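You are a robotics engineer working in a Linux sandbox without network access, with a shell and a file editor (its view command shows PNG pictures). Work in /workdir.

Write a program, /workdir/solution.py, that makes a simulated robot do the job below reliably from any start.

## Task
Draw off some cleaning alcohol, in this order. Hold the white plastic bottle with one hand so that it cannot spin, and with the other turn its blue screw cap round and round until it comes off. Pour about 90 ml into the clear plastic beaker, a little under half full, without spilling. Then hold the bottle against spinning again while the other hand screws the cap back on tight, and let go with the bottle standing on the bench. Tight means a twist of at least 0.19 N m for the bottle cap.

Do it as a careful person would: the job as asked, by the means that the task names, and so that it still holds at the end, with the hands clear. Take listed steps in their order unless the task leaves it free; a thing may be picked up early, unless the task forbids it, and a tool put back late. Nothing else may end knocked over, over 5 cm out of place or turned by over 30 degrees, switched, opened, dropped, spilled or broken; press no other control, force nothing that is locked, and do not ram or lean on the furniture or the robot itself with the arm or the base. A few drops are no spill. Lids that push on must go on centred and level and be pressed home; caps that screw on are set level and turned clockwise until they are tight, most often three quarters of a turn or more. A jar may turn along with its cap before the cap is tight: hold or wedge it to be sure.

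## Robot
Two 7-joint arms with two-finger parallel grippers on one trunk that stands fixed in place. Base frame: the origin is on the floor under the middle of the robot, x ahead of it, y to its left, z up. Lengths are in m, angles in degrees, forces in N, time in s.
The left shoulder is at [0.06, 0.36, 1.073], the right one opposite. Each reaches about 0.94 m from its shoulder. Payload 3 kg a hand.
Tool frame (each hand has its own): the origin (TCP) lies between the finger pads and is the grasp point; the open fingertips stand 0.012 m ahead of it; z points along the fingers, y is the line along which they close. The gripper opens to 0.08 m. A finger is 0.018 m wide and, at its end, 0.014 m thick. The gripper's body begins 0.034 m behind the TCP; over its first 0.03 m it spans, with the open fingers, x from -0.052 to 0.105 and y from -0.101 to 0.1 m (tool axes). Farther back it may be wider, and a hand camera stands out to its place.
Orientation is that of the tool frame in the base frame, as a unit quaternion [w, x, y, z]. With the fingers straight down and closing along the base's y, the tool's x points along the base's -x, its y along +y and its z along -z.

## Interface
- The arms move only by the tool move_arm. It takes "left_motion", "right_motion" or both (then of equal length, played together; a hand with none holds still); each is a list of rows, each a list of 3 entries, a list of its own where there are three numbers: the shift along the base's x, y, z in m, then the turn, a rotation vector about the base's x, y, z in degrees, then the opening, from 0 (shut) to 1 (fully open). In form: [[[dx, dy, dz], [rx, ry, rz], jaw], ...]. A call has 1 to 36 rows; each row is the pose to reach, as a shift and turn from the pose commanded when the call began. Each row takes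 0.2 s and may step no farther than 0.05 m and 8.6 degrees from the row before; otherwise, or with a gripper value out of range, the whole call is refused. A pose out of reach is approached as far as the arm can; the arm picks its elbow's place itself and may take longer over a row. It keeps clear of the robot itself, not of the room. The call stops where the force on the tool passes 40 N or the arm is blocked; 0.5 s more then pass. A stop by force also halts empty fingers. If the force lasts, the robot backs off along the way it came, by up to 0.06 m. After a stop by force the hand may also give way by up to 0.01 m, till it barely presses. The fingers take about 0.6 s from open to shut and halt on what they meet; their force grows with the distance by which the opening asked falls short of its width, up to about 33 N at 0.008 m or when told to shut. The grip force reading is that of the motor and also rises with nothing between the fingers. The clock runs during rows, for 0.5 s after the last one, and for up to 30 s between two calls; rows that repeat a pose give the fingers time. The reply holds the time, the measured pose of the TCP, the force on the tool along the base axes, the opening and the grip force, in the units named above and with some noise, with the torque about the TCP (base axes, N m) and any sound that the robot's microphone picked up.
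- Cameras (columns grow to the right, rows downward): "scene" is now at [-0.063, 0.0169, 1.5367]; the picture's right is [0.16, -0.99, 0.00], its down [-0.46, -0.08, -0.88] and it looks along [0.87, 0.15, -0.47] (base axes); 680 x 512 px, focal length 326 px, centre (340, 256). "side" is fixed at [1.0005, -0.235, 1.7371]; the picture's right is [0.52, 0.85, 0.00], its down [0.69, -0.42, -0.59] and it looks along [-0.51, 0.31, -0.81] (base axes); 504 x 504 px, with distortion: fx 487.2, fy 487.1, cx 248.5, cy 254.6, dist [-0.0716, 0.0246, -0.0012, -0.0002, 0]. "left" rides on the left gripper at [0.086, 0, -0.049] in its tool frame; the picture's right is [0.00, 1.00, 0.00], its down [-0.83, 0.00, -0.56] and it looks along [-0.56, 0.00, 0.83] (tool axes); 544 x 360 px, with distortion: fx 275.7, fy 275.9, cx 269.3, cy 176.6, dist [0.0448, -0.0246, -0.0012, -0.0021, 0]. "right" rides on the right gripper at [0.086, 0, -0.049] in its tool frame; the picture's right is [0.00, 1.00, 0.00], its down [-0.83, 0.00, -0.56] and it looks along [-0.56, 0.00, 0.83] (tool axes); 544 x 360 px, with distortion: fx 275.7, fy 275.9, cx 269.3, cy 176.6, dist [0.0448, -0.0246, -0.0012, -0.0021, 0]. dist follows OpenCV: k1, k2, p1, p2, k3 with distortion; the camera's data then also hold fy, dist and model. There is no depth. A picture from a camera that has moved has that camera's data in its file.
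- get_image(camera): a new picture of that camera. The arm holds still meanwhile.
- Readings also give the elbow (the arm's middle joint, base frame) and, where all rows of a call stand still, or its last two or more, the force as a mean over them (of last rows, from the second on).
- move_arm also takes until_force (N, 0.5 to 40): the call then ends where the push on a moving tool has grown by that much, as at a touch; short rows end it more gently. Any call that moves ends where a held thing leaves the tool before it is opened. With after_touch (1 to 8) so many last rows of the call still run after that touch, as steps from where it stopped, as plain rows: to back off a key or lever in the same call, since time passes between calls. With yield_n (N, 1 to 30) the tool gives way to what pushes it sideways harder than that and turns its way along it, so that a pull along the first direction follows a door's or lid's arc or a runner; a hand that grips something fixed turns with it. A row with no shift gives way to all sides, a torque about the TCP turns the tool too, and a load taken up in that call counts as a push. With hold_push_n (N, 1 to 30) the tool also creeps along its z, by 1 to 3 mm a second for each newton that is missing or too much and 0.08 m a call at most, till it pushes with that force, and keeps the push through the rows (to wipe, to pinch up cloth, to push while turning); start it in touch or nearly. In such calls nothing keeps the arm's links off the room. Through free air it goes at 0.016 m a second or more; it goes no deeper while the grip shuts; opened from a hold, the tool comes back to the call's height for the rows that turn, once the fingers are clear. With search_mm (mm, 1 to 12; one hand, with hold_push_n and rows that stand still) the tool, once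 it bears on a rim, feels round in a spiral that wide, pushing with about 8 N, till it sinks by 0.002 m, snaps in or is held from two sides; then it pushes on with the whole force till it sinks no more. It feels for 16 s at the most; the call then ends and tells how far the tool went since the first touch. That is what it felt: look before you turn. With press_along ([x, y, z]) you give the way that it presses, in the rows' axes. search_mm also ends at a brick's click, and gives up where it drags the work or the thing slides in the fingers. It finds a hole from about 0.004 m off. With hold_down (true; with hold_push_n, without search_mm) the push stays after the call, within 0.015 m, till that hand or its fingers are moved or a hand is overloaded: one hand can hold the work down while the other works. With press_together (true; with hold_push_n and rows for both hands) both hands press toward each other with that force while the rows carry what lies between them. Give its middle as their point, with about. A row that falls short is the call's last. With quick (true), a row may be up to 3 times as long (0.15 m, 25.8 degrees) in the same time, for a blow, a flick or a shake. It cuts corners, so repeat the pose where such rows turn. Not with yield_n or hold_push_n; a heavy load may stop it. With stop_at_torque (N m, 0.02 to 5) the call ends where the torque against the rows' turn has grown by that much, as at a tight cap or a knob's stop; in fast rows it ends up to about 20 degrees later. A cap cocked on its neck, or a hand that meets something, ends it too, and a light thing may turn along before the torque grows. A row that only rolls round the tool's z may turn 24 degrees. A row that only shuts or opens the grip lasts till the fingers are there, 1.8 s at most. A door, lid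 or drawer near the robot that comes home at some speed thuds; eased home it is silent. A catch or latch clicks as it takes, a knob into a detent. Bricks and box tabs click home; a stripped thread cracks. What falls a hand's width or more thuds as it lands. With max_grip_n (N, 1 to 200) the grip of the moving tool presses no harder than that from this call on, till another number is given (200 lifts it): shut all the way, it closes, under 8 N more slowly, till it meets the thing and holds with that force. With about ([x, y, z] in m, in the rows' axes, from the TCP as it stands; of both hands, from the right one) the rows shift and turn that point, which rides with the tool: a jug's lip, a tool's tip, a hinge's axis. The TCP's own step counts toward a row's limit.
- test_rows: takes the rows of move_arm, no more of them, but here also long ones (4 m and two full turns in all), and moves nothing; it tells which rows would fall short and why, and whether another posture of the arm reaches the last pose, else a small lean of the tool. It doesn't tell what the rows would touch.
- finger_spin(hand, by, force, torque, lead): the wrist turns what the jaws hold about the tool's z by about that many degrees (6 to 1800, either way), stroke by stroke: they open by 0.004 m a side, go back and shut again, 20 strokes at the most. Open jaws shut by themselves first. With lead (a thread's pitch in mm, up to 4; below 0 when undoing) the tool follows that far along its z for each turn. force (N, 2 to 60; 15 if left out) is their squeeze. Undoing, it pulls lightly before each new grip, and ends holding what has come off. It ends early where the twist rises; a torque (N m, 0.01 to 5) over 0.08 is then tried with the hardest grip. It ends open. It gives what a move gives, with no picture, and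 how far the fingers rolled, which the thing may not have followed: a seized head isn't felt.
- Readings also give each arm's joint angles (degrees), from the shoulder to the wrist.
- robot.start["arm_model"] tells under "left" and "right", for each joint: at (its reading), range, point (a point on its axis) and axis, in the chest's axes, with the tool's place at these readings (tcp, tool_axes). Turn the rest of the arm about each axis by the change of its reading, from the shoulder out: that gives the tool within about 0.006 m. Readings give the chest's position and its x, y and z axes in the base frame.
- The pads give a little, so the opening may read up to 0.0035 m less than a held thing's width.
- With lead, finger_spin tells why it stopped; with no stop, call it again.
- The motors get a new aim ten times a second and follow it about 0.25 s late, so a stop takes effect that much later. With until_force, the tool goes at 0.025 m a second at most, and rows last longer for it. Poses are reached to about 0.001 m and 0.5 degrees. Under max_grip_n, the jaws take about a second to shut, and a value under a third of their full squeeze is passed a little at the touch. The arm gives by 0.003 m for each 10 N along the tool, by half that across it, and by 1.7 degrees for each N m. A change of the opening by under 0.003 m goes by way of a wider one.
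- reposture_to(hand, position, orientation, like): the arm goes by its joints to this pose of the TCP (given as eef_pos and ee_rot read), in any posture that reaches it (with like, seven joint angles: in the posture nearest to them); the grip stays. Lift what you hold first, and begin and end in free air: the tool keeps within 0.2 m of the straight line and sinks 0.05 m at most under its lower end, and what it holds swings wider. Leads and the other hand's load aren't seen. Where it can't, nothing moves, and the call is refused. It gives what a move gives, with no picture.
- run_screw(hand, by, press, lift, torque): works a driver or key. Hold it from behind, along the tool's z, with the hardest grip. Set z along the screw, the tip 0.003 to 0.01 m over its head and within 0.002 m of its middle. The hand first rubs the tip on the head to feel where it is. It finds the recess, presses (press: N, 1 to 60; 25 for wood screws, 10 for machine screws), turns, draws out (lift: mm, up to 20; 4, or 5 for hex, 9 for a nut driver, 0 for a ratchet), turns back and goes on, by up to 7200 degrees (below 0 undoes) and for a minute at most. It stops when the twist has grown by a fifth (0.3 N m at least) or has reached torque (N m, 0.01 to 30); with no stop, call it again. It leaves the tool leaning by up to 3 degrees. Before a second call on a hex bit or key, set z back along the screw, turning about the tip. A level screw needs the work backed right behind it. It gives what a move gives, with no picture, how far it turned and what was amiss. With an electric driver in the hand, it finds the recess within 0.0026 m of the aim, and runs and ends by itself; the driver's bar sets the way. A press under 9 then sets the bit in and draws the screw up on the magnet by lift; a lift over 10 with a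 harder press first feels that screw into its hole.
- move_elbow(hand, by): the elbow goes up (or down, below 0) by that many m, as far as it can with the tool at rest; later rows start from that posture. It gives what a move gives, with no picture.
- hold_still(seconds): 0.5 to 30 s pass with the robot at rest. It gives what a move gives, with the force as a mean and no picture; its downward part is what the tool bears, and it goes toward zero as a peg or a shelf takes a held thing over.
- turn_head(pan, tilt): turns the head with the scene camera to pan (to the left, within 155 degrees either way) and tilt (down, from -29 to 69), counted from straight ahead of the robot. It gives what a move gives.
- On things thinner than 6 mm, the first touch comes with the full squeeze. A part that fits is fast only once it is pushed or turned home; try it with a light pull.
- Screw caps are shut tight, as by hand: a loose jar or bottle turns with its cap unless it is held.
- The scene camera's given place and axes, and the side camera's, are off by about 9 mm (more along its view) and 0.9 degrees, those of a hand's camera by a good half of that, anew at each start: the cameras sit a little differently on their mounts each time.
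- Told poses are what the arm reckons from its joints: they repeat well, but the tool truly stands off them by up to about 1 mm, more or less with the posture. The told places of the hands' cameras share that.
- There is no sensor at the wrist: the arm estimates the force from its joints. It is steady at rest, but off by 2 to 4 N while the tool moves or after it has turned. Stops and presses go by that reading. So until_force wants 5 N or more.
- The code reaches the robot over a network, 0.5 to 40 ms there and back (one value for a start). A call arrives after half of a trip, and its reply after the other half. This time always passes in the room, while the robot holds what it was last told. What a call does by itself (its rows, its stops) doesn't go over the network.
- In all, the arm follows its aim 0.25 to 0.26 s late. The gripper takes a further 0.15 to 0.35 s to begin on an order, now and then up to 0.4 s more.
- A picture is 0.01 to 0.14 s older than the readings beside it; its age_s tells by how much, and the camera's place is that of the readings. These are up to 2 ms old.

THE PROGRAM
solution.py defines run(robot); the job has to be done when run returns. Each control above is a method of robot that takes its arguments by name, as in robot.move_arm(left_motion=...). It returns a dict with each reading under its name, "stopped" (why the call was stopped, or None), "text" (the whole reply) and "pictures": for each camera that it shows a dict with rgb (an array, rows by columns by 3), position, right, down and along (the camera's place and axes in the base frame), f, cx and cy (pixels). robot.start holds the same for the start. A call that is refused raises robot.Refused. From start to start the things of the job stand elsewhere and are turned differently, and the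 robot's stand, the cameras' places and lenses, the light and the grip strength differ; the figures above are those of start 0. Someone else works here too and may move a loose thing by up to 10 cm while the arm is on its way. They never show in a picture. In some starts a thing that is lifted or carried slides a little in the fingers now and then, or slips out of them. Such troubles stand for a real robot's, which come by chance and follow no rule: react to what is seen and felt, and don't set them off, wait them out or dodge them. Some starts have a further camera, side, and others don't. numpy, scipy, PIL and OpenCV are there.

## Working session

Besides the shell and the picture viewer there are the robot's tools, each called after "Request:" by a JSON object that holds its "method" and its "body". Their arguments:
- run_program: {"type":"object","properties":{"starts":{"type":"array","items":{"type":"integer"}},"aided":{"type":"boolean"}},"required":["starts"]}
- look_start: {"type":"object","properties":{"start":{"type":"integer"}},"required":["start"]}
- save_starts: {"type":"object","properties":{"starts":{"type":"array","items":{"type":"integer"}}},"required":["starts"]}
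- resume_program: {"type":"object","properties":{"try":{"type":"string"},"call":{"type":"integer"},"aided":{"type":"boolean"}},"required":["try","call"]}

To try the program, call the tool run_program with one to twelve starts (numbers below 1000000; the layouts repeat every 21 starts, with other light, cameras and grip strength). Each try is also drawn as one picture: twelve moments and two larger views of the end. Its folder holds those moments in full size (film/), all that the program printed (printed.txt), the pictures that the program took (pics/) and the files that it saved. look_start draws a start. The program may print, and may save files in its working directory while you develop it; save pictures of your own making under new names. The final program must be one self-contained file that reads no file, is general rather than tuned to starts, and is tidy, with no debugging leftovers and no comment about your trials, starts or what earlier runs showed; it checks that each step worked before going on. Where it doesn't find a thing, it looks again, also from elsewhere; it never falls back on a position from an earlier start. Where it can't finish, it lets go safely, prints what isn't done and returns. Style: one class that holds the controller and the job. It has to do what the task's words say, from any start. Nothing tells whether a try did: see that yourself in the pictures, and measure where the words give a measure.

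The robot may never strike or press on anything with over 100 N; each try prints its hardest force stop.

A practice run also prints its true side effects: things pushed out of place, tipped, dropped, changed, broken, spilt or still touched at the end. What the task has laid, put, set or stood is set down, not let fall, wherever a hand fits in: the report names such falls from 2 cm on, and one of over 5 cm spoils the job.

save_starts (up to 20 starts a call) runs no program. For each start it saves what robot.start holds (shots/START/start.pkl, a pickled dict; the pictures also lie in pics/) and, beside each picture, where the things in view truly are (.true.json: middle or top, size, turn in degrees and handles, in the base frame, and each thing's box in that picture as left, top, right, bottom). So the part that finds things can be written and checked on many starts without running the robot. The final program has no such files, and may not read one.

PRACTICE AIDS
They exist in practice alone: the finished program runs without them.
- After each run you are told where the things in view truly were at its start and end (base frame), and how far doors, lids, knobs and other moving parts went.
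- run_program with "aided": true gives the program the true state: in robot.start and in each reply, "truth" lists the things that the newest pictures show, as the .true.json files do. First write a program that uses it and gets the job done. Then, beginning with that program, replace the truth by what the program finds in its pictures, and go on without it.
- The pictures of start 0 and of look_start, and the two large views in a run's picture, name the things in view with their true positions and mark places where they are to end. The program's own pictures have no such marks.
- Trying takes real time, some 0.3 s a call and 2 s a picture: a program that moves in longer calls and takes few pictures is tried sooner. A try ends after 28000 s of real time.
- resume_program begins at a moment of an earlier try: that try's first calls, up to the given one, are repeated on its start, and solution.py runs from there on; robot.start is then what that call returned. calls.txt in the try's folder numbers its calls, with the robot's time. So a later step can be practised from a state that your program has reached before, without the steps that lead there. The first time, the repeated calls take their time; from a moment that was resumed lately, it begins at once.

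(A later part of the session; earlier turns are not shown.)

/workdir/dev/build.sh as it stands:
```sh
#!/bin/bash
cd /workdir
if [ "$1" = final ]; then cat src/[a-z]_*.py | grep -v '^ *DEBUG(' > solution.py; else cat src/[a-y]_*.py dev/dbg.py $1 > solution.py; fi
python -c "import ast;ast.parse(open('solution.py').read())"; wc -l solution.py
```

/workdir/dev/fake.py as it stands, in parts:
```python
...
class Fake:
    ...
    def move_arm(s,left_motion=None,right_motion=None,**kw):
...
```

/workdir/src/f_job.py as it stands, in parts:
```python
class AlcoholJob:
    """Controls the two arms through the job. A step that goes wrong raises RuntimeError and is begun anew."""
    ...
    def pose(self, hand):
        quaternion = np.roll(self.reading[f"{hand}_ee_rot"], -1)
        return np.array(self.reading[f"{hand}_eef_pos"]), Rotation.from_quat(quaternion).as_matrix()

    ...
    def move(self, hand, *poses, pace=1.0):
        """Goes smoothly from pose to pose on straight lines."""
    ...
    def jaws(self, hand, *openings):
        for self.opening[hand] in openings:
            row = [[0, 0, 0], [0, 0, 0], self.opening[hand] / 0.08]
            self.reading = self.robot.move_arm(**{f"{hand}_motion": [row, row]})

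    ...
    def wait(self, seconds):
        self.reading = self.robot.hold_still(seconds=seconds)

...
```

View /workdir/runs/030_start159/film.png

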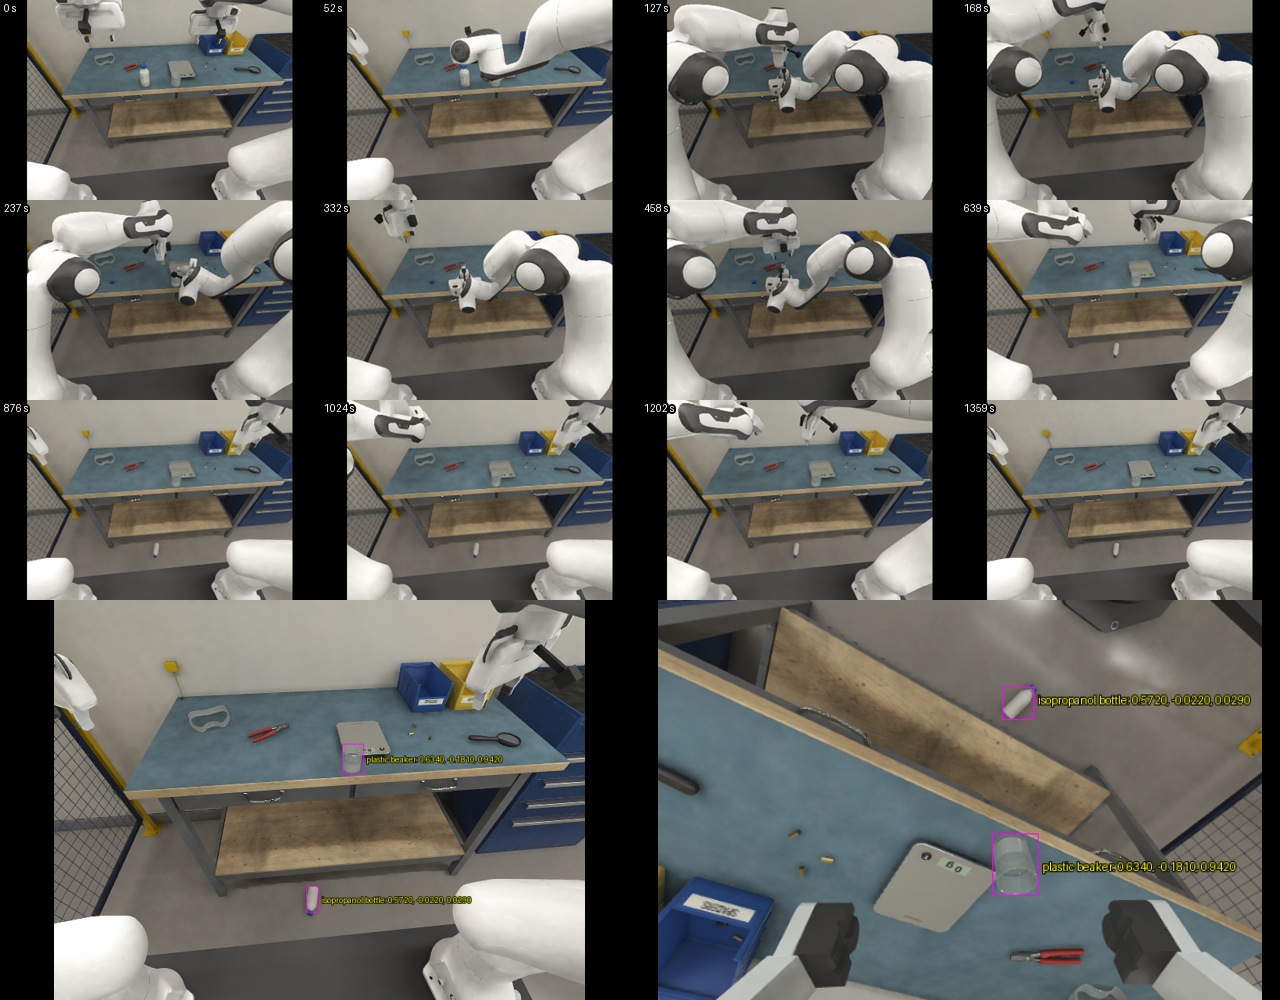

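```bash
cd /workdir; head -5 runs/030_start159/calls.txt | cut -c1-250; grep -n "held thing" runs/030_start159/calls.txt | cut -c1-300; ls runs/030_start159 runs/030_start159/film; ls runs/030_start159/pics/*.png | sed 's/.*\///' | head -130 | tr '\n' ' '
```

```text
1 1.3 s reposture_to
2 1.3 s get_image
3 4.5 s move_arm
4 4.5 s get_image
5 7.2 s move_arm
runs/030_start159:
calls.txt
film
film.png
pics
printed.txt
solution.py

runs/030_start159/film:
00_0s.png
01_52s.png
02_127s.png
03_168s.png
04_237s.png
05_332s.png
06_458s.png
07_639s.png
08_876s.png
09_1024s.png
10_1202s.png
11_1359s.png
000_left.png 000_right.png 000_scene.png 000_side.png 002_left.png 004_left.png 007_left.png 009_left.png 012_left.png 014_right.png 016_right.png 019_right.png 022_right.png 025_right.png 035_right.png 038_right.png 040_right.png 045_right.png 050_left.png 055_left.png 076_left.png 081_left.png 083_right.png 084_left.png 086_right.png 087_left.png 090_right.png 091_left.png 093_right.png 094_left.png 096_right.png 097_left.png 100_right.png 101_left.png 103_right.png 104_left.png 106_left.png 109_right.png 110_left.png 113_right.png 114_left.png 118_right.png 119_left.png 123_right.png 124_left.png 127_right.png 128_left.png 132_right.png 133_left.png 136_right.png 137_left.png 141_right.png 142_left.png 145_right.png 146_left.png 149_left.png 157_right.png 160_right.png 163_right.png 166_right.png 168_right.png 178_right.png 183_right.png 185_right.png 187_right.png 191_right.png 197_left.png 201_left.png 206_left.png 210_left.png 212_left.png 216_left.png 228_right.png 236_left.png 239_left.png 241_left.png 243_left.png 245_left.png 247_right.png 250_right.png 252_right.png 255_right.png 257_right.png 264_right.png 266_right.png 269_right.png 274_right.png 279_left.png 282_left.png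 288_left.png 291_left.png 295_left.png 299_left.png 302_left.png 322_right.png 330_left.png 333_left.png 335_left.png 337_left.png 340_left.png 342_right.png 344_right.png 346_right.png 348_right.png 350_right.png 359_left.png 362_left.png 364_left.png 367_left.png 370_left.png 372_right.png 375_right.png 378_right.png 380_right.png 382_right.png 390_left.png 392_left.png 394_left.png 396_left.png 399_left.png 402_right.png 405_right.png 408_right.png 410_right.png 412_right.png 420_left.png 422_left.png 426_left.png 429_left.png 432_left.png 
```

```bash
cd /workdir && sed -n 195,330p runs/030_start159/calls.txt | cut -c1-140 | tr '\n' ';' | sed 's/ s move_arm/m/g; s/ s get_image/ PIC/g; s/ s reposture_to/r/g'; cat > dev/mont.py <<'E'
import sys,glob,cv2,numpy as np
run=sys.argv[1]; ims=[]
for n in sys.argv[2:]:
    f=glob.glob(f'/workdir/runs/{run}/pics/{int(n):03d}_*.png')[0]; im=cv2.imread(f); cv2.putText(im,f.split('/')[-1],(5,20),0,0.6,(0,255,255),2); ims.append(im)
nc=3
while len(ims)%nc: ims.append(ims[0]*0)
cv2.imwrite('/workdir/dev/v.png',np.vstack([np.hstack(ims[i:i+nc]) for i in range(0,len(ims),nc)]))
E
python dev/mont.py 030_start159 212 216 228 274 279 282 299 302 322
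```

```text
195 379.1m;196 380.4m;197 383.9m;198 384.0 PIC;199 386.7m;200 387.6m;201 389.4r;202 391.1r;203 392.7r;204 394.2r;205 394.3 PIC;206 397.4m;207 398.3m;208 398.3 PIC;209 401.1m;210 401.1 PIC;211 404.6m;212 404.6 PIC;213 407.0m;214 407.0 PIC;215 409.5r;216 409.5 PIC;217 412.6m;218 412.7 PIC;219 415.5m;220 415.6 PIC;221 419.8m;222 420.8m;223 420.8 PIC;224 423.1m;225 423.1 PIC;226 430.5r;227 432.9r;228 434.9r;229 437.1r;230 439.2m;231 439.3 PIC;232 442.1m;233 442.1 PIC;234 443.8m;235 444.7m;236 444.7 PIC;237 447.2m;238 448.1m;239 449.4m;240 451.2m;241 451.2 PIC;242 454.8r;243 456.6r;244 458.1m;245 458.2 PIC;246 460.6m;247 461.8m;248 461.8 PIC;249 464.0m;250 464.9m;251 469.8r;252 471.3m;253 472.2m;254 472.2 PIC;255 474.6m;256 475.7m;257 475.7 PIC;258 483.8m;259 485.7m;260 485.8 PIC;261 488.1m;262 489.4m;263 490.8m;264 490.8 PIC;265 492.9m;266 499.8m;267 499.8 PIC;268 501.9m;269 505.2m;270 512.0m;271 513.5m;272 514.9m;273 516.0m;274 517.3m;275 518.6m;276 546.3 s finger_spin;277 548.6m;278 551.0r;279 552.5r;280 554.0m;281 555.0m;282 556.3m;283 559.8m;284 560.7m;285 560.7 PIC;286 563.5m;287 565.7m;288 566.6m;289 568.2r;290 569.8r;291 571.3r;292 573.1r;293 573.1 PIC;294 576.2m;295 576.2 PIC;296 579.0m;297 579.0 PIC;298 582.5m;299 582.5 PIC;300 584.9m;301 585.8m;302 585.8 PIC;303 587.3r;304 587.4 PIC;305 590.5m;306 590.5 PIC;307 593.2m;308 593.2 PIC;309 596.8m;310 596.8 PIC;311 599.1m;312 599.1 PIC;313 601.6m;314 603.8r;315 606.1r;316 607.0m;317 609.5r;318 611.9r;319 614.2r;320 614.3 PIC;321 617.4m;322 619.1m;323 619.1 PIC;324 621.8m;325 621.8 PIC;326 625.3m;327 626.3m;328 626.3 PIC;329 628.6m;330 629.5m;
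```

View /workdir/dev/v.png

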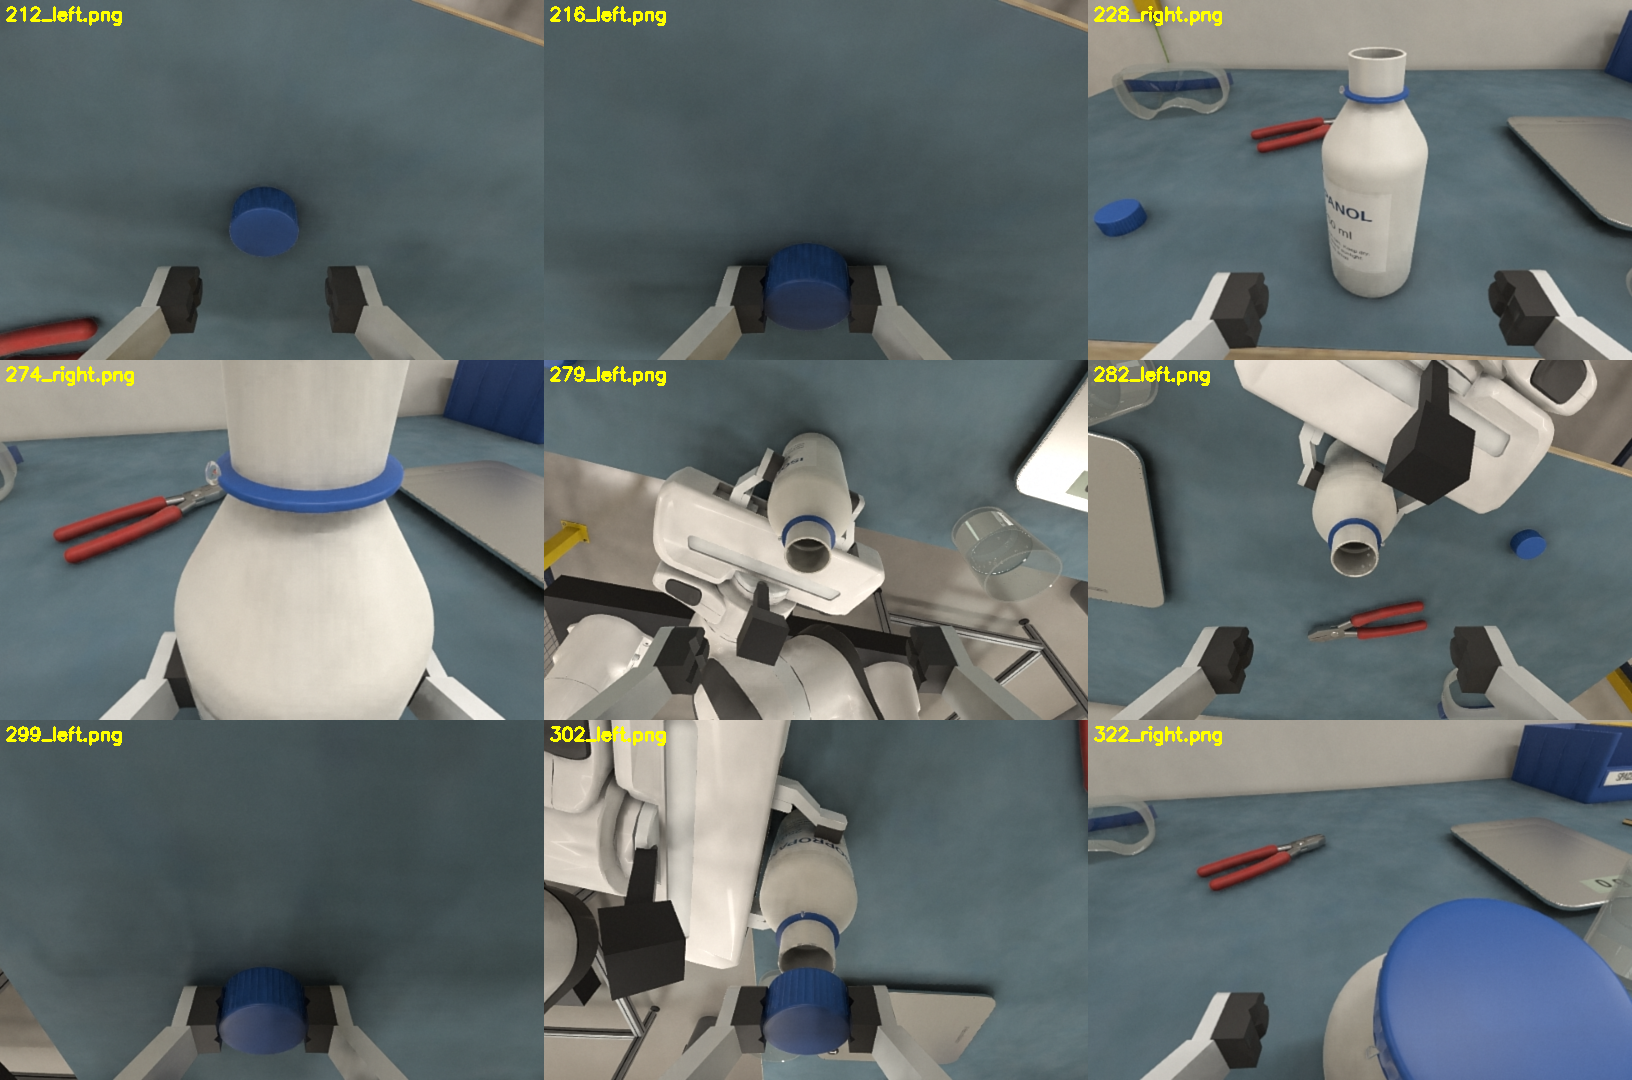

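```bash
cd /workdir && sed -n 140,330p runs/030_start166/calls.txt | cut -c1-140 | tr '\n' ';' | sed 's/ s move_arm/m/g; s/ s get_image/ PIC/g; s/ s reposture_to/r/g'; echo; ls runs/030_start166/pics/*.png | sed 's/.*\///;s/.png//' | sort -n | sed -n 50,125p | tr '\n' ' '
```

```text
140 292.9 s hold_still;141 293.0 PIC;142 295.8m;143 295.9 PIC;144 299.5m;145 299.5 PIC;146 303.8m;147 304.8m;148 304.8 PIC;149 308.6m;150 309.5m;151 309.6 PIC;152 312.3m;153 315.6m;154 317.8r;155 319.2m;156 320.6m;157 321.9m;158 325.5m;159 325.5 PIC;160 328.3m;161 329.4r;162 331.6m;163 332.5m;164 332.6 PIC;165 335.4m;166 335.4 PIC;167 337.1m;168 337.1 PIC;169 339.8m;170 341.1m;171 342.9m;172 343.0 PIC;173 345.6r;174 347.5r;175 349.0m;176 350.0m;177 350.0 PIC;178 352.5m;179 353.6m;180 353.6 PIC;181 355.7m;182 356.6m;183 361.5r;184 363.0m;185 363.0 PIC;186 365.4m;187 366.5m;188 366.6 PIC;189 370.7m;190 371.6m;191 371.6 PIC;192 373.9m;193 375.1m;194 376.2m;195 376.2 PIC;196 378.4m;197 385.3m;198 385.4 PIC;199 387.5m;200 393.4m;201 394.7m;202 396.0m;203 397.1m;204 398.5m;205 399.8m;206 426.1 s finger_spin;207 428.5m;208 430.8r;209 432.3r;210 433.8m;211 434.7m;212 436.0m;213 439.6m;214 439.6 PIC;215 442.4m;216 445.1m;217 446.0m;218 447.8r;219 449.6r;220 451.4r;221 453.0r;222 453.0 PIC;223 456.2m;224 456.2 PIC;225 458.9m;226 459.9m;227 459.9 PIC;228 463.5m;229 464.4m;230 464.4 PIC;231 466.8m;232 466.8 PIC;233 469.4r;234 469.4 PIC;235 473.3m;236 473.3 PIC;237 476.1m;238 476.1 PIC;239 479.7m;240 479.7 PIC;241 482.1m;242 483.0m;243 483.0 PIC;244 488.1r;245 490.6r;246 492.1r;247 493.7r;248 495.5r;249 497.6m;250 497.7 PIC;251 500.6m;252 500.6 PIC;253 502.2m;254 502.2 PIC;255 504.7m;256 506.1m;257 507.9m;258 507.9 PIC;259 512.1r;260 513.6m;261 513.7 PIC;262 516.0m;263 517.2m;264 517.2 PIC;265 518.9m;266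 519.8m;267 521.8m;268 523.1m;269 524.5m;270 556.4 s finger_spin;271 557.3m;272 559.0m;273 565.0m;274 567.9m;275 572.8m;276 574.2m;277 575.5m;278 576.9m;279 578.8m;280 578.9 PIC;281 582.0m;282 582.9m;283 585.2r;284 587.5r;285 590.4m;286 592.0r;287 594.1m;288 594.1 PIC;289 595.3m;290 596.2m;291 597.1m;292 598.3m;293 601.4m;294 601.4 PIC;295 603.4m;296 604.3m;297 605.4m;298 606.4m;299 608.2r;300 610.0r;301 611.7r;302 614.1r;303 614.1 PIC;304 618.0m;305 618.9m;306 619.0 PIC;307 621.7m;308 621.8 PIC;309 625.3m;310 625.4 PIC;311 627.7m;312 627.8 PIC;313 630.1r;314 630.2 PIC;315 634.1m;316 634.1 PIC;317 637.0m;318 637.0 PIC;319 640.6m;320 640.6 PIC;321 643.0m;322 643.0 PIC;323 645.0m;324 647.4r;325 649.7r;326 650.7m;327 653.0r;328 655.5r;329 657.2r;330 657.2 PIC;
141_right 142_left 147_right 148_left 152_right 153_left 156_left 166_right 168_right 170_right 173_right 177_right 186_right 191_right 193_right 195_right 200_right 205_left 208_left 214_left 217_left 220_left 224_left 228_left 245_right 254_left 256_left 259_left 262_left 264_left 266_right 269_right 271_right 273_right 276_right 283_right 286_right 288_right 292_right 295_left 298_left 315_left 324_right 330_right 339_left 343_left 345_left 347_left 349_left 351_right 353_right 355_right 357_right 359_right 368_left 370_left 372_left 374_left 376_left 378_right 381_right 384_right 387_right 389_right 398_left 400_left 403_left 405_left 407_left 409_right 412_right 414_right 418_right 421_right 429_left 432_left 
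```

```bash
cd /workdir && python dev/mont.py 030_start166 186 200 245 283 288 292 324 330 339
```

```text
(no output)
```

View /workdir/dev/v.png

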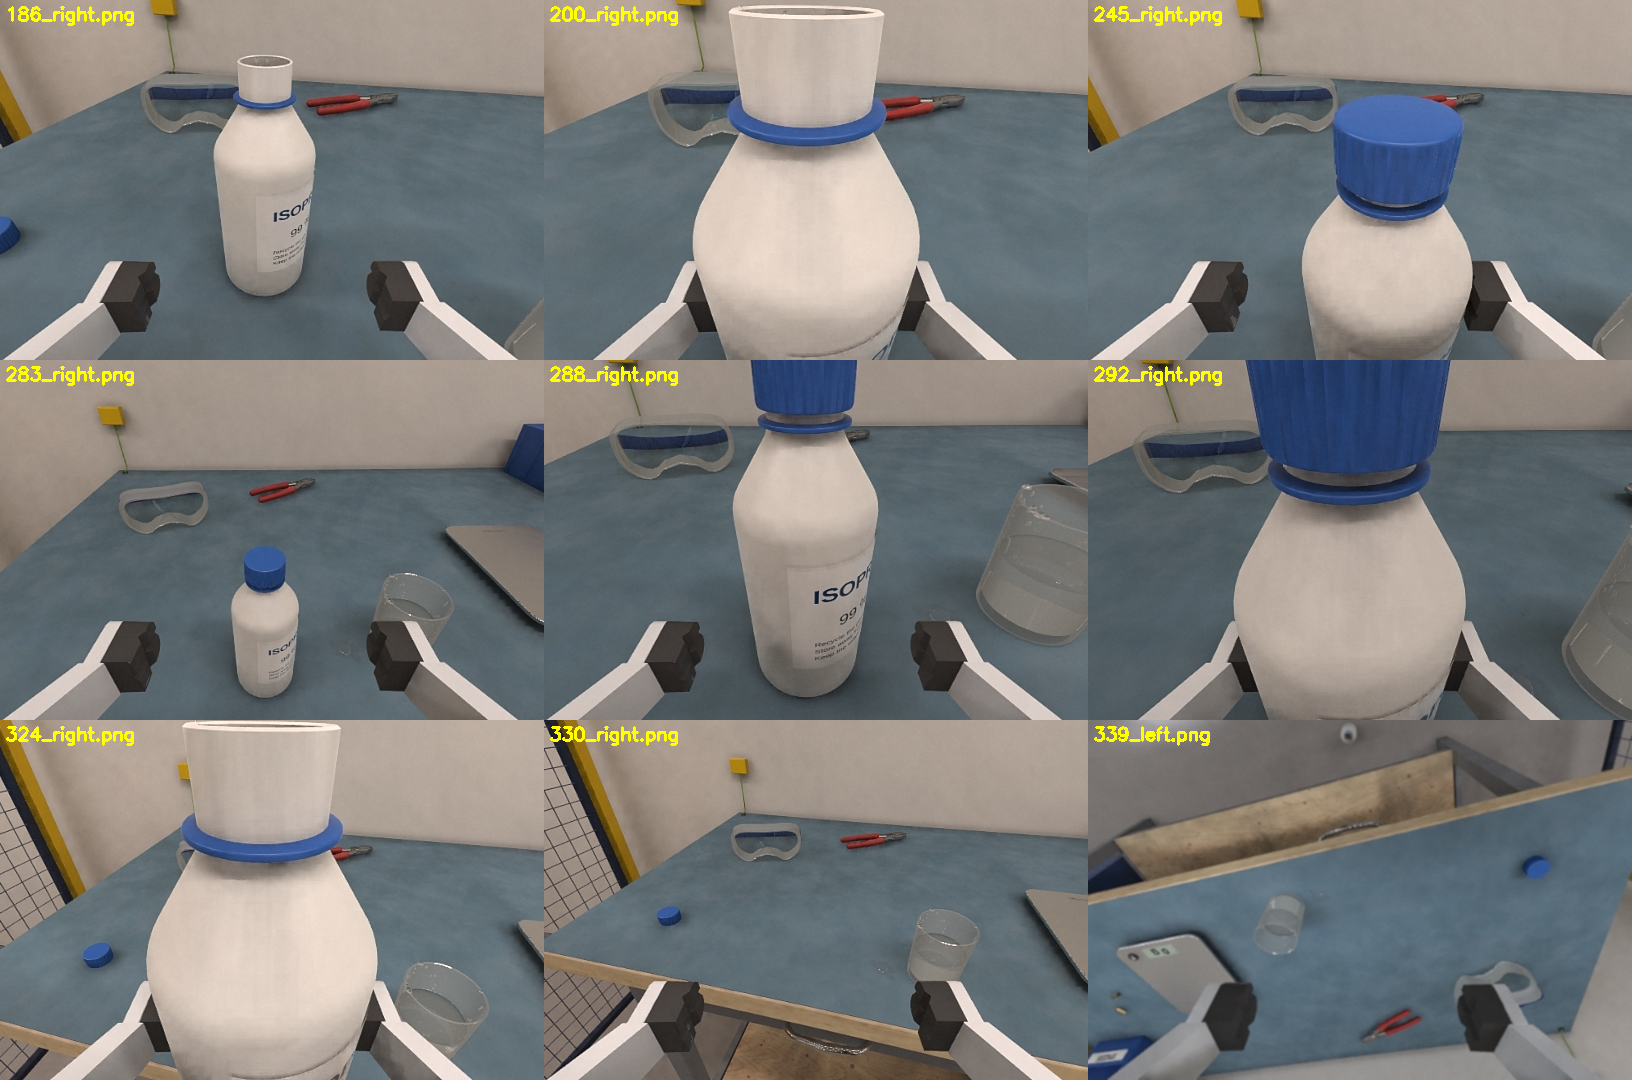

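```bash
cd /workdir && cat dev/dbg.py; cat > dev/p1.py <<'E'

def run(robot):
    job = AlcoholJob(robot)
    def rep(tag):
        r = robot.get_image(camera="right")
        b = [t for t in r["truth"] if "isoprop" in t["name"]]
        print(tag, np.round(job.reading["right_eef_pos"], 4), job.reading["right_gripper_width"], job.reading["right_grip_force"], job.reading["right_contact_force"], job.reading["right_wrist_torque"], [{k: v for k, v in t.items() if k not in ("name", "box", "size")} for t in b])
    rep("start")
    w = job.reading["right_gripper_width"]
    for o in (w + 0.004, w + 0.008, 0.08):
        job.jaws("right", o); rep(f"open {o:.3f}")
    job.wait(3); rep("wait")
    p, a = job.pose("right")
    for d in (0.003, 0.008, 0.02):
        job.move("right", (p - d * a[:, 2], a), pace=0.2); rep(f"back {d}")
E
dev/build.sh dev/p1.py
```

```text
import pickle, time, traceback
np.set_printoptions(precision=4, suppress=True, linewidth=250)
_LOG = []
def DEBUG(*a):
    def f(x):
        if isinstance(x, SimpleNamespace): return {k: (np.degrees(v).round().astype(int).tolist() if k in('start','end') else np.round(v,3).tolist() if not isinstance(v,str) else v) for k,v in vars(x).items() if k not in('axes','path')}
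        return round(float(x),4) if isinstance(x,(float,np.floating)) else x
    with open('log.txt','a') as o: print(*map(f,a), file=o)
class _Spy:
    def __init__(s, robot):
        s._r=robot; s.start=robot.start; s.Refused=robot.Refused; s.n=0; s.last=robot.start; s.job=None
    def __getattr__(s, name):
        def call(**kw):
            s.n+=1
            try: o=getattr(s._r,name)(**kw)
            except s._r.Refused as e:
                DEBUG('  #%d'%s.n,name,'REFUSED',str(e),{k:v for k,v in kw.items() if 'motion' not in k}); raise
            who='<'.join(f.name for f in traceback.extract_stack()[-2:-6:-1])
            T={t['name']:t for t in o.get('truth',[])}
            tr=' '.join(f"{k}={T[n]['centre']}/{T[n]['tilt']}" for k,n in(('B','isopropanol bottle'),('C','bottle cap'),('K','plastic beaker')) if n in T)
            if name=='get_image':
                j=s.job; c=kw['camera']
                pickle.dump({'cam':o['pictures'][c],'o':{'truth':o.get('truth',[])},'reading':{k:v for k,v in s.last.items() if k!='pictures'},'who':who,
                    'state':{k:getattr(j,k,None) for k in('mats','mounts','bench','place','grip','capped')}},open(f'{c[0]}{s.n}.pkl','wb'))
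                DEBUG('  #%d'%s.n,'pic',c,who,tr)
            else:
                s.last=o; h=kw.get('hand') or ('left' if 'left_motion' in kw else 'right')
                extra=[l for l in o['text'].split('\n') if not l.startswith(('left_','right_','chest','head','clock','left joints allow','right joints allow'))]
                DEBUG('  #%d'%s.n,name,h,who,'t',o['clock'],o[h+'_eef_pos'],'q',np.round(o[h+'_joint angles']).astype(int).tolist(),'F',o[h+'_contact_force'],'w',o[h+'_gripper_width'],extra,tr)
            return o
        return call
def run(robot):
    spy=_Spy(robot); job=AlcoholJob(spy); spy.job=job
    try: job.run()
    except Exception as e:
        DEBUG('CRASH',traceback.format_exc()); print('CRASH',repr(e))
    pickle.dump({k:v for k,v in vars(job).items() if k not in('robot','reading')},open('job.pkl','wb'))
def resumed(robot, run, n):
    import glob
    spy=_Spy(robot); job=AlcoholJob.__new__(AlcoholJob); spy.job=job
    vars(job).update(pickle.load(open(f'/workdir/runs/{run}/job.pkl','rb')))
    vars(job).update(pickle.load(open(glob.glob(f'/workdir/runs/{run}/[lr]{n}.pkl')[0],'rb'))['state'])
    job.robot=spy; job.reading=robot.start
    job.opening={h:0.0 if robot.start[h+'_grip_force']>10 else robot.start[h+'_gripper_width'] for h in SIDE}
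    return job
1513 solution.py
```

Request:
{"method": "resume_program", "body": {"try": "030_start166", "call": 209, "aided": true}}

```text
start 166: the program ran to its end; ended at 444 s after 15 calls; force stops 0; side effects: ipa bottle is still touched; picture: runs/031_start166/film.png
truly, at the start (base frame, m): isopropanol bottle middle [0.724, 0.234, 0.976], turned 9.0 degrees; plastic beaker middle [0.682, 0.055, 0.942], turned -77.0 degrees; bottle cap middle [0.724, 0.234, 1.045], turned 9.0 degrees; parts scale tare button middle [0.712, -0.255, 0.921], slid to -0.0 (shut 0.0, open 0.002)
truly, at the end (base frame, m): isopropanol bottle middle [0.716, 0.22, 0.976], turned -5.0 degrees; plastic beaker middle [0.682, 0.055, 0.942], turned -77.0 degrees; bottle cap middle [0.716, 0.22, 1.046], turned 170.0 degrees; left rework bench drawer middle [0.796, 0.179, 0.778], slid to 0.0 (shut 0.0, open 0.415); safety goggles middle [0.998, 0.4, 0.939], turned -70.0 degrees; pliers middle [1.095, 0.145, 0.91], turned -60.0 degrees; parts scale middle [0.798, -0.2, 0.911], turned -90.0 degrees
truly, parts that move: parts scale tare button slides from 0 (shut) to 2 (open) mm: -0 at the start, -0 to -0 on the way, -0 at the end; left rework bench drawer slides from 0 (shut) to 415 (open) mm: 0 at the start, 0 to 0 on the way, 0 at the end
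start [0.7235 0.2334 0.9645] 0.0558 28.5 [-0.4, -0.2, 0.3] [-0.06, -0.1, -0.14] [{'centre': [0.724, 0.234, 0.976], 'yaw': 0.0, 'tilt': 0, 'foot_top_z': [0.902, 1.05]}]
open 0.060 [0.7238 0.2331 0.9644] 0.0598 0.3 [0.3, 0.2, -0.2] [-0.05, -0.16, -0.03] [{'centre': [0.72, 0.231, 0.976], 'yaw': 10.0, 'tilt': 0, 'foot_top_z': [0.902, 1.05]}]
open 0.064 [0.7238 0.2331 0.9644] 0.0641 0.1 [0.1, 0.5, -0.1] [-0.04, -0.15, -0.1] [{'centre': [0.72, 0.229, 0.976], 'yaw': 10.0, 'tilt': 0, 'foot_top_z': [0.902, 1.05]}]
open 0.080 [0.7237 0.2332 0.9644] 0.0799 0.1 [0.0, 0.7, 0.2] [0.01, -0.12, -0.06] [{'centre': [0.722, 0.221, 0.976], 'yaw': 10.0, 'tilt': 0, 'foot_top_z': [0.902, 1.05]}]
wait [0.7238 0.2332 0.9644] 0.0799 0.0 [-0.1, 0.6, 0.1] [-0.01, -0.11, -0.04] [{'centre': [0.722, 0.221, 0.976], 'yaw': 10.0, 'tilt': 0, 'foot_top_z': [0.902, 1.05]}]
back 0.003 [0.7214 0.2328 0.9645] 0.0799 0.2 [0.8, 0.8, -0.7] [0.08, -0.18, -0.11] [{'centre': [0.72, 0.221, 0.976], 'yaw': 8.0, 'tilt': 0, 'foot_top_z': [0.902, 1.05]}]
back 0.008 [0.7158 0.2312 0.9646] 0.0799 0.2 [1.8, -0.6, 0.8] [0.09, -0.06, 0.01] [{'centre': [0.718, 0.22, 0.976], 'yaw': 1.0, 'tilt': 0, 'foot_top_z': [0.902, 1.05]}]
back 0.02 [0.7048 0.2293 0.9644] 0.0799 0.1 [0.6, 1.4, 0.3] [0.11, -0.17, -0.24] [{'centre': [0.716, 0.22, 0.976], 'yaw': -5.0, 'tilt': 0, 'foot_top_z': [0.902, 1.05]}]
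```

```bash
cd /workdir && ls runs/031_start166/pics/*.png | sed 's/.*\///;s/.png//' | sort -n | tail -9 | tr '\n' ' '; python dev/mont.py 031_start166 $(ls runs/031_start166/pics/*right.png | sed 's/.*\///;s/_.*//' | sort -n | tail -8 | sed -n '1p;2p;3p;4p;7p;8p')
```

```text
242_right 244_right 246_right 248_right 250_right 252_right 254_right 256_right 
```

View /workdir/dev/v.png

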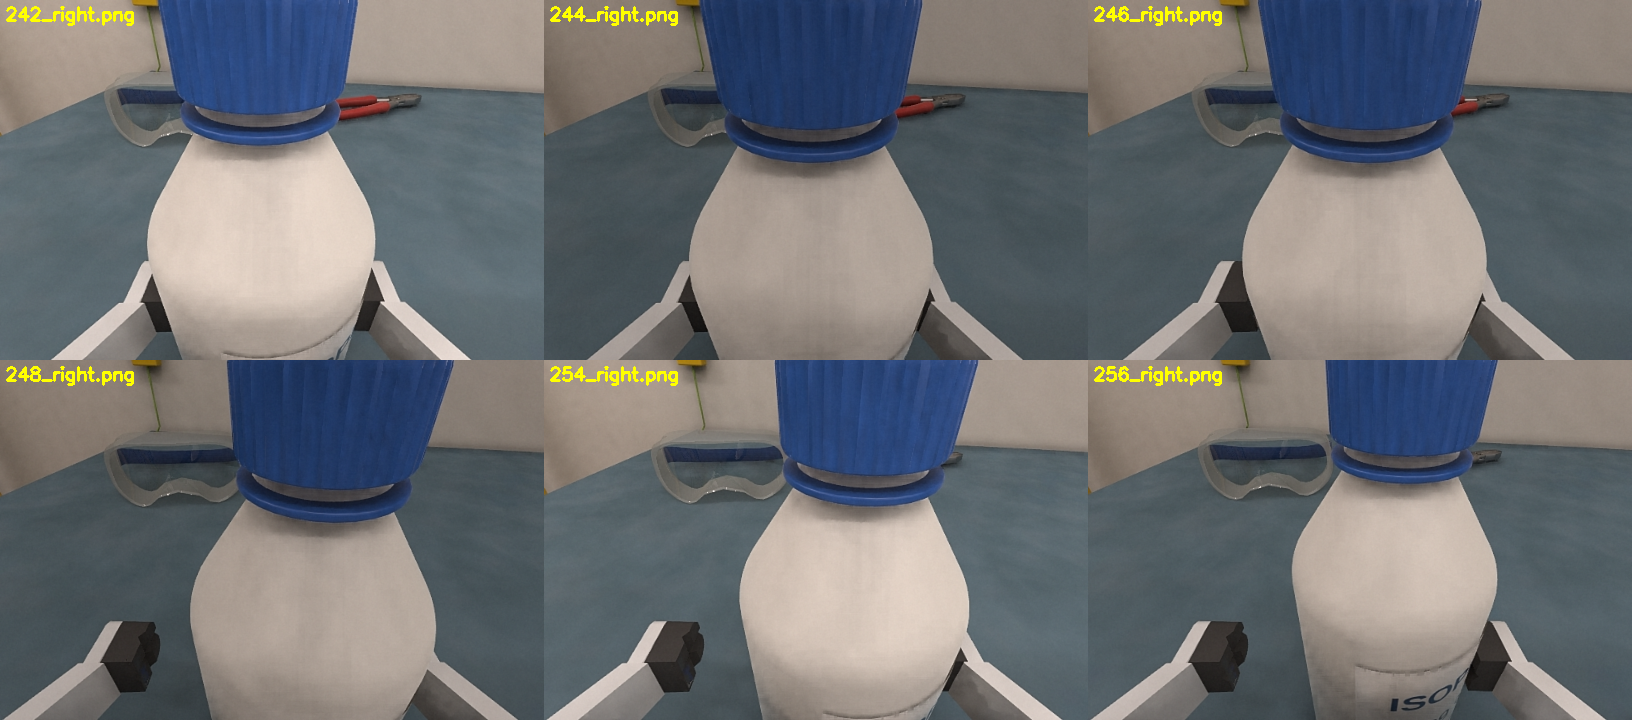

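```bash
cd /workdir && cat > dev/stick.py <<'E'
import glob,re,sys,numpy as np
def vec(s): return np.array([float(x) for x in re.findall(r'-?\d+\.?\d*(?:e-?\d+)?',s)])
from collections import Counter
C=Counter()
for f in sorted(glob.glob(sys.argv[1]+'/log.txt')):
    L=open(f).read().split('\n'); tcp=None
    for i,l in enumerate(L):
        if 'jaws<let_go' in l:
            if 'jaws<let_go' not in L[i-1]: w0=float(re.search(r' w (\S+)',l).group(1))-0.004
            tcp=vec(re.search(r' t \S+ (\[.*?\])',l).group(1)); who=re.search(r'let_go<(\S+)',l).group(1); back=None
        if 'move<let_go' in l and back is None: back=vec(re.search(r' t \S+ (\[.*?\])',l).group(1))
        if l.startswith('confirm bottle') and tcp is not None:
            v=vec(l); z=(tcp-back)[:2]; z/=np.linalg.norm(z); d=v[:2]-tcp[:2]; a,b=d@z*1000,(z[0]*d[1]-z[1]*d[0])*1000
            big=np.hypot(a,b)>5; C[who,bool(big)]+=1
            if big: print(f[5:-8],who,'fwd %.1f left %.1f'%(a,b),v[3],'w %.4f'%w0)
            tcp=None
print(sorted(C.items()))
E
python dev/stick.py 'runs/02*'
```

```text
023_start6 clear_hands<run fwd -20.2 left 10.5 0.4368 w 0.0559
026_start110 set_down<stand_bottle_nearby fwd -0.0 left -10.3 0.4524 w 0.0565
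026_start115 set_down<stand_bottle_nearby fwd -10.6 left 0.8 0.4431 w 0.0572
026_start116 set_down<stand_bottle_nearby fwd -14.4 left 7.6 0.289 w 0.0553
026_start117 set_down<pour fwd -8.0 left 10.9 0.4916 w 0.0557
026_start123 set_down<pour fwd -1.9 left 10.1 0.4517 w 0.0565
027_start126 set_down<pour fwd -4.9 left -3.5 0.493 w 0.0570
027_start135 set_down<fetch fwd 6.0 left 3.2 0.5024 w 0.0555
028_start110 clear_hands<run fwd 0.4 left -5.3 0.4467 w 0.0563
028_start143 set_down<stand_bottle_nearby fwd -1.2 left 8.4 0.3932 w 0.0569
029_start145 set_down<pour fwd -0.9 left -5.6 0.4989 w 0.0557
029_start146 set_down<pour fwd -4.9 left -2.5 0.4716 w 0.0558
029_start148 recap<run fwd 3.2 left -8.6 0.3839 w 0.0569
029_start150 recap<run fwd 3.8 left 3.7 0.4055 w 0.0562
[(('clear_hands<give_up', False), 3), (('clear_hands<run', False), 71), (('clear_hands<run', True), 2), (('hold_for_pouring<pour', False), 2), (('recap<run', False), 10), (('recap<run', True), 2), (('set_down<fetch', False), 29), (('set_down<fetch', True), 1), (('set_down<pour', False), 47), (('set_down<pour', True), 5), (('set_down<stand_bottle_nearby', False), 23), (('set_down<stand_bottle_nearby', True), 4)]
```

```bash
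cd /workdir && cat > dev/pbase.py <<'E'

def setup(robot, hand="right"):
    job = AlcoholJob(robot)
    job.opening[hand] = 0.0
    p0, a0 = job.pose(hand)
    robot.get_image(camera=hand)
    def state():
        b = [t for t in job.reading["truth"] if "isoprop" in t["name"]][0]
        p, a = job.pose(hand)
        return (np.array(b["centre"]) - p) @ a * 1000, b
    def rep(tag):
        l, b = state()
        print(f"{tag}: w {job.reading[hand+'_gripper_width']*1000:.1f} g {job.reading[hand+'_grip_force']} in tool {l.round(0).tolist()} yaw {b['yaw']} tilt {b['tilt']} z {b['centre'][2]} F {job.reading[hand+'_contact_force']}")
    def go(d=(0, 0, 0), r=(0, 0, 0), pace=0.3):
        job.move(hand, (p0 + a0 @ np.array(d) / 1000, a0 @ Rotation.from_rotvec(r, degrees=True).as_matrix()), pace=pace)
    def squeeze(n, rows=6):
        job.opening[hand] = 0.0
        job.reading = robot.move_arm(**{hand + "_motion": [[[0, 0, 0], [0, 0, 0], 0]] * rows}, max_grip_n=n)
    return job, rep, go, squeeze, state
E
cat dev/pbase.py - > dev/p1.py <<'E'
def run(robot):
    job, rep, go, squeeze, state = setup(robot); H = "right"
    job.wait(0.5); rep("start")
    for n in (15, 8, 4, 2, 1):
        squeeze(n); rep(f"squeeze {n}")
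    job.jaws(H, 0.068); rep("open")
    squeeze(3); rep("reclose 3"); job.jaws(H, 0.068); rep("open")
    squeeze(12); rep("reclose 12"); job.jaws(H, 0.068); rep("open")
    go((0, 0, 6)); rep("fwd 6"); go(); rep("home"); job.jaws(H, 0.072); rep("open")
    go((-6, 0, 0)); rep("down 6"); go(); rep("home"); job.jaws(H, 0.076); rep("open")
    go((6, 0, 0)); rep("up 6"); go(); rep("home"); job.jaws(H, 0.08); rep("open")
E
dev/build.sh dev/p1.py
```

```text
1528 solution.py
```

Request:
{"method": "resume_program", "body": {"try": "030_start166", "call": 209, "aided": true}}

```text
start 166: the program ran to its end; ended at 464 s after 22 calls; force stops 0; side effects: none; picture: runs/032_start166/film.png
truly, at the start (base frame, m): isopropanol bottle middle [0.724, 0.234, 0.976], turned 9.0 degrees; plastic beaker middle [0.682, 0.055, 0.942], turned -77.0 degrees; bottle cap middle [0.724, 0.234, 1.045], turned 9.0 degrees; parts scale tare button middle [0.712, -0.255, 0.921], slid to -0.0 (shut 0.0, open 0.002)
truly, at the end (base frame, m): isopropanol bottle middle [0.724, 0.233, 0.976], turned 4.0 degrees; plastic beaker middle [0.682, 0.055, 0.942], turned -77.0 degrees; bottle cap middle [0.724, 0.233, 1.046], turned 179.0 degrees; left rework bench drawer middle [0.796, 0.179, 0.778], slid to 0.0 (shut 0.0, open 0.415); safety goggles middle [0.998, 0.4, 0.939], turned -70.0 degrees; pliers middle [1.095, 0.145, 0.91], turned -60.0 degrees; parts scale middle [0.798, -0.2, 0.911], turned -90.0 degrees
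truly, parts that move: parts scale tare button slides from 0 (shut) to 2 (open) mm: -0 at the start, -0 to -0 on the way, -0 at the end; left rework bench drawer slides from 0 (shut) to 415 (open) mm: 0 at the start, 0 to 0 on the way, 0 at the end
start: w 55.8 g 28.2 in tool [11.0, 0.0, 0.0] yaw 0.0 tilt 0 z 0.976 F [-0.2, 0.2, 0.0]
squeeze 15: w 56.2 g 15.9 in tool [12.0, 0.0, 0.0] yaw 0.0 tilt 0 z 0.976 F [-0.2, 0.4, 0.0]
squeeze 8: w 56.2 g 9.9 in tool [12.0, 0.0, 0.0] yaw 0.0 tilt 0 z 0.976 F [-0.2, 0.4, 0.1]
squeeze 4: w 56.2 g 4.3 in tool [12.0, 0.0, 0.0] yaw 0.0 tilt 0 z 0.976 F [-0.1, 0.4, 0.1]
squeeze 2: w 56.2 g 3.8 in tool [12.0, 0.0, 0.0] yaw 0.0 tilt 0 z 0.976 F [-0.2, 0.5, -0.1]
squeeze 1: w 56.2 g 3.1 in tool [12.0, 0.0, 0.0] yaw 0.0 tilt 0 z 0.976 F [-0.1, 0.4, 0.0]
open: w 68.4 g 0.4 in tool [12.0, 6.0, -2.0] yaw 5.0 tilt 0 z 0.976 F [-0.2, 0.3, 0.1]
reclose 3: w 57.2 g 3.9 in tool [11.0, -1.0, -2.0] yaw 5.0 tilt 1 z 0.976 F [0.1, 0.6, 0.2]
open: w 68.4 g 0.1 in tool [12.0, 0.0, -2.0] yaw 5.0 tilt 0 z 0.976 F [-0.1, 1.2, 0.2]
reclose 12: w 57.2 g 9.6 in tool [12.0, -0.0, -2.0] yaw 5.0 tilt 0 z 0.976 F [0.5, -0.3, 0.6]
open: w 68.0 g 0.0 in tool [12.0, -0.0, -2.0] yaw 5.0 tilt 0 z 0.976 F [0.2, 0.1, 0.7]
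fwd 6: w 68.0 g 0.1 in tool [12.0, 0.0, -6.0] yaw 4.0 tilt 0 z 0.976 F [-0.4, 0.6, 0.8]
home: w 68.0 g 0.1 in tool [11.0, 1.0, 0.0] yaw 4.0 tilt 0 z 0.976 F [0.7, -0.1, 1.6]
open: w 72.4 g 0.0 in tool [11.0, 1.0, 0.0] yaw 4.0 tilt 0 z 0.976 F [0.7, -0.2, 1.1]
down 6: w 72.4 g 0.2 in tool [17.0, 1.0, 1.0] yaw 4.0 tilt 0 z 0.976 F [0.4, -0.8, 0.3]
home: w 72.4 g 0.0 in tool [12.0, 1.0, -0.0] yaw 4.0 tilt 0 z 0.976 F [-0.4, -0.4, -0.8]
open: w 76.3 g 0.0 in tool [12.0, 1.0, 0.0] yaw 4.0 tilt 0 z 0.976 F [-0.2, -0.5, -0.9]
up 6: w 76.3 g 0.1 in tool [5.0, 1.0, 0.0] yaw 4.0 tilt 0 z 0.976 F [-0.7, -0.7, -0.4]
home: w 76.3 g 0.1 in tool [12.0, 0.0, 0.0] yaw 4.0 tilt 0 z 0.976 F [0.4, -0.2, 0.0]
open: w 79.9 g 0.1 in tool [12.0, 0.0, 0.0] yaw 4.0 tilt 0 z 0.976 F [0.5, -0.3, 0.4]
```

Request:
{"method": "resume_program", "body": {"try": "030_start159", "call": 279, "aided": true}}

```text
start 159: the program ran to its end; ended at 585 s after 23 calls; force stops 0; side effects: none; picture: runs/033_start159/film.png
truly, at the start (base frame, m): isopropanol bottle middle [0.657, 0.022, 0.976], turned -172.0 degrees; plastic beaker middle [0.634, -0.181, 0.942], turned -112.0 degrees; parts scale tare button middle [0.712, -0.305, 0.921], slid to -0.0 (shut 0.0, open 0.002); bottle cap middle [0.657, 0.022, 1.045], turned -172.0 degrees; parts scale middle [0.798, -0.25, 0.911], turned -90.0 degrees; brass spacer middle [0.821, -0.45, 0.906], turned 15.0 degrees
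truly, at the end (base frame, m): isopropanol bottle middle [0.659, 0.022, 0.976], turned -164.0 degrees; plastic beaker middle [0.634, -0.181, 0.942], turned -113.0 degrees; bottle cap middle [0.659, 0.022, 1.046], turned 10.0 degrees; pliers middle [0.878, 0.095, 0.91], turned -60.0 degrees; left rework bench drawer middle [0.796, 0.129, 0.778], slid to 0.0 (shut 0.0, open 0.415); parts scale middle [0.798, -0.25, 0.911], turned -90.0 degrees; parts scale tare button middle [0.712, -0.305, 0.921], slid to -0.0 (shut 0.0, open 0.002); safety goggles middle [0.998, 0.35, 0.939], turned -70.0 degrees
truly, parts that move: parts scale tare button slides from 0 (shut) to 2 (open) mm: -0 at the start, -0 to -0 on the way, -0 at the end; left rework bench drawer slides from 0 (shut) to 415 (open) mm: 0 at the start, 0 to 0 on the way, 0 at the end; right rework bench drawer slides from 0 (shut) to 415 (open) mm: 0 at the start, 0 to 0 on the way, 0 at the end
start: w 55.8 g 37.3 in tool [12.0, -0.0, -0.0] yaw -174.0 tilt 0 z 0.976 F [-1.3, 0.5, -3.1]
squeeze 15: w 55.8 g 16.8 in tool [12.0, 1.0, -0.0] yaw -174.0 tilt 0 z 0.976 F [-1.2, 0.4, -2.9]
squeeze 8: w 56.1 g 8.9 in tool [12.0, 0.0, 0.0] yaw -174.0 tilt 0 z 0.976 F [-1.7, 0.5, -2.9]
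squeeze 4: w 56.1 g 4.7 in tool [12.0, 1.0, 0.0] yaw -174.0 tilt 0 z 0.976 F [-1.9, 0.4, -2.9]
squeeze 2: w 56.1 g 4.1 in tool [12.0, 1.0, 0.0] yaw -174.0 tilt 0 z 0.976 F [-1.9, 0.1, -3.3]
squeeze 1: w 56.1 g 4.0 in tool [12.0, -0.0, -0.0] yaw -174.0 tilt 0 z 0.976 F [-2.2, 0.5, -3.3]
open: w 68.4 g 0.3 in tool [12.0, 5.0, -4.0] yaw -165.0 tilt 0 z 0.976 F [-1.3, 0.6, -3.7]
reclose 3: w 57.9 g 5.3 in tool [12.0, 0.0, -5.0] yaw -164.0 tilt 1 z 0.976 F [-0.9, -0.4, -3.7]
open: w 67.8 g 0.1 in tool [12.0, 1.0, -5.0] yaw -164.0 tilt 0 z 0.976 F [-0.9, -0.3, -4.0]
reclose 12: w 57.3 g 12.6 in tool [12.0, -0.0, -5.0] yaw -164.0 tilt 1 z 0.976 F [-0.7, -0.2, -3.9]
open: w 68.4 g 0.1 in tool [12.0, 1.0, -5.0] yaw -164.0 tilt 0 z 0.976 F [-1.0, -0.4, -3.8]
fwd 6: w 68.4 g 0.1 in tool [12.0, 1.0, -5.0] yaw -165.0 tilt 0 z 0.976 F [-3.0, 1.1, -2.4]
home: w 68.4 g 0.0 in tool [12.0, 1.0, 0.0] yaw -164.0 tilt 0 z 0.976 F [0.5, 0.9, -3.5]
open: w 72.3 g 0.2 in tool [12.0, 1.0, 0.0] yaw -164.0 tilt 0 z 0.976 F [0.4, 1.0, -3.5]
down 6: w 72.3 g 0.0 in tool [18.0, 1.0, 0.0] yaw -164.0 tilt 0 z 0.976 F [0.6, -0.2, -3.2]
home: w 72.3 g 0.0 in tool [11.0, 1.0, 1.0] yaw -164.0 tilt 0 z 0.976 F [-0.4, 0.8, -1.7]
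open: w 76.5 g 0.1 in tool [11.0, 1.0, 1.0] yaw -164.0 tilt 0 z 0.976 F [-0.5, 0.6, -1.8]
up 6: w 76.5 g 0.0 in tool [5.0, 1.0, -0.0] yaw -164.0 tilt 0 z 0.976 F [-0.5, 0.8, -2.2]
home: w 76.5 g 0.0 in tool [12.0, 1.0, 0.0] yaw -164.0 tilt 0 z 0.976 F [-1.7, 0.3, -1.3]
open: w 80.1 g 0.1 in tool [12.0, 1.0, 0.0] yaw -164.0 tilt 0 z 0.976 F [-1.5, 0.7, -1.3]
```

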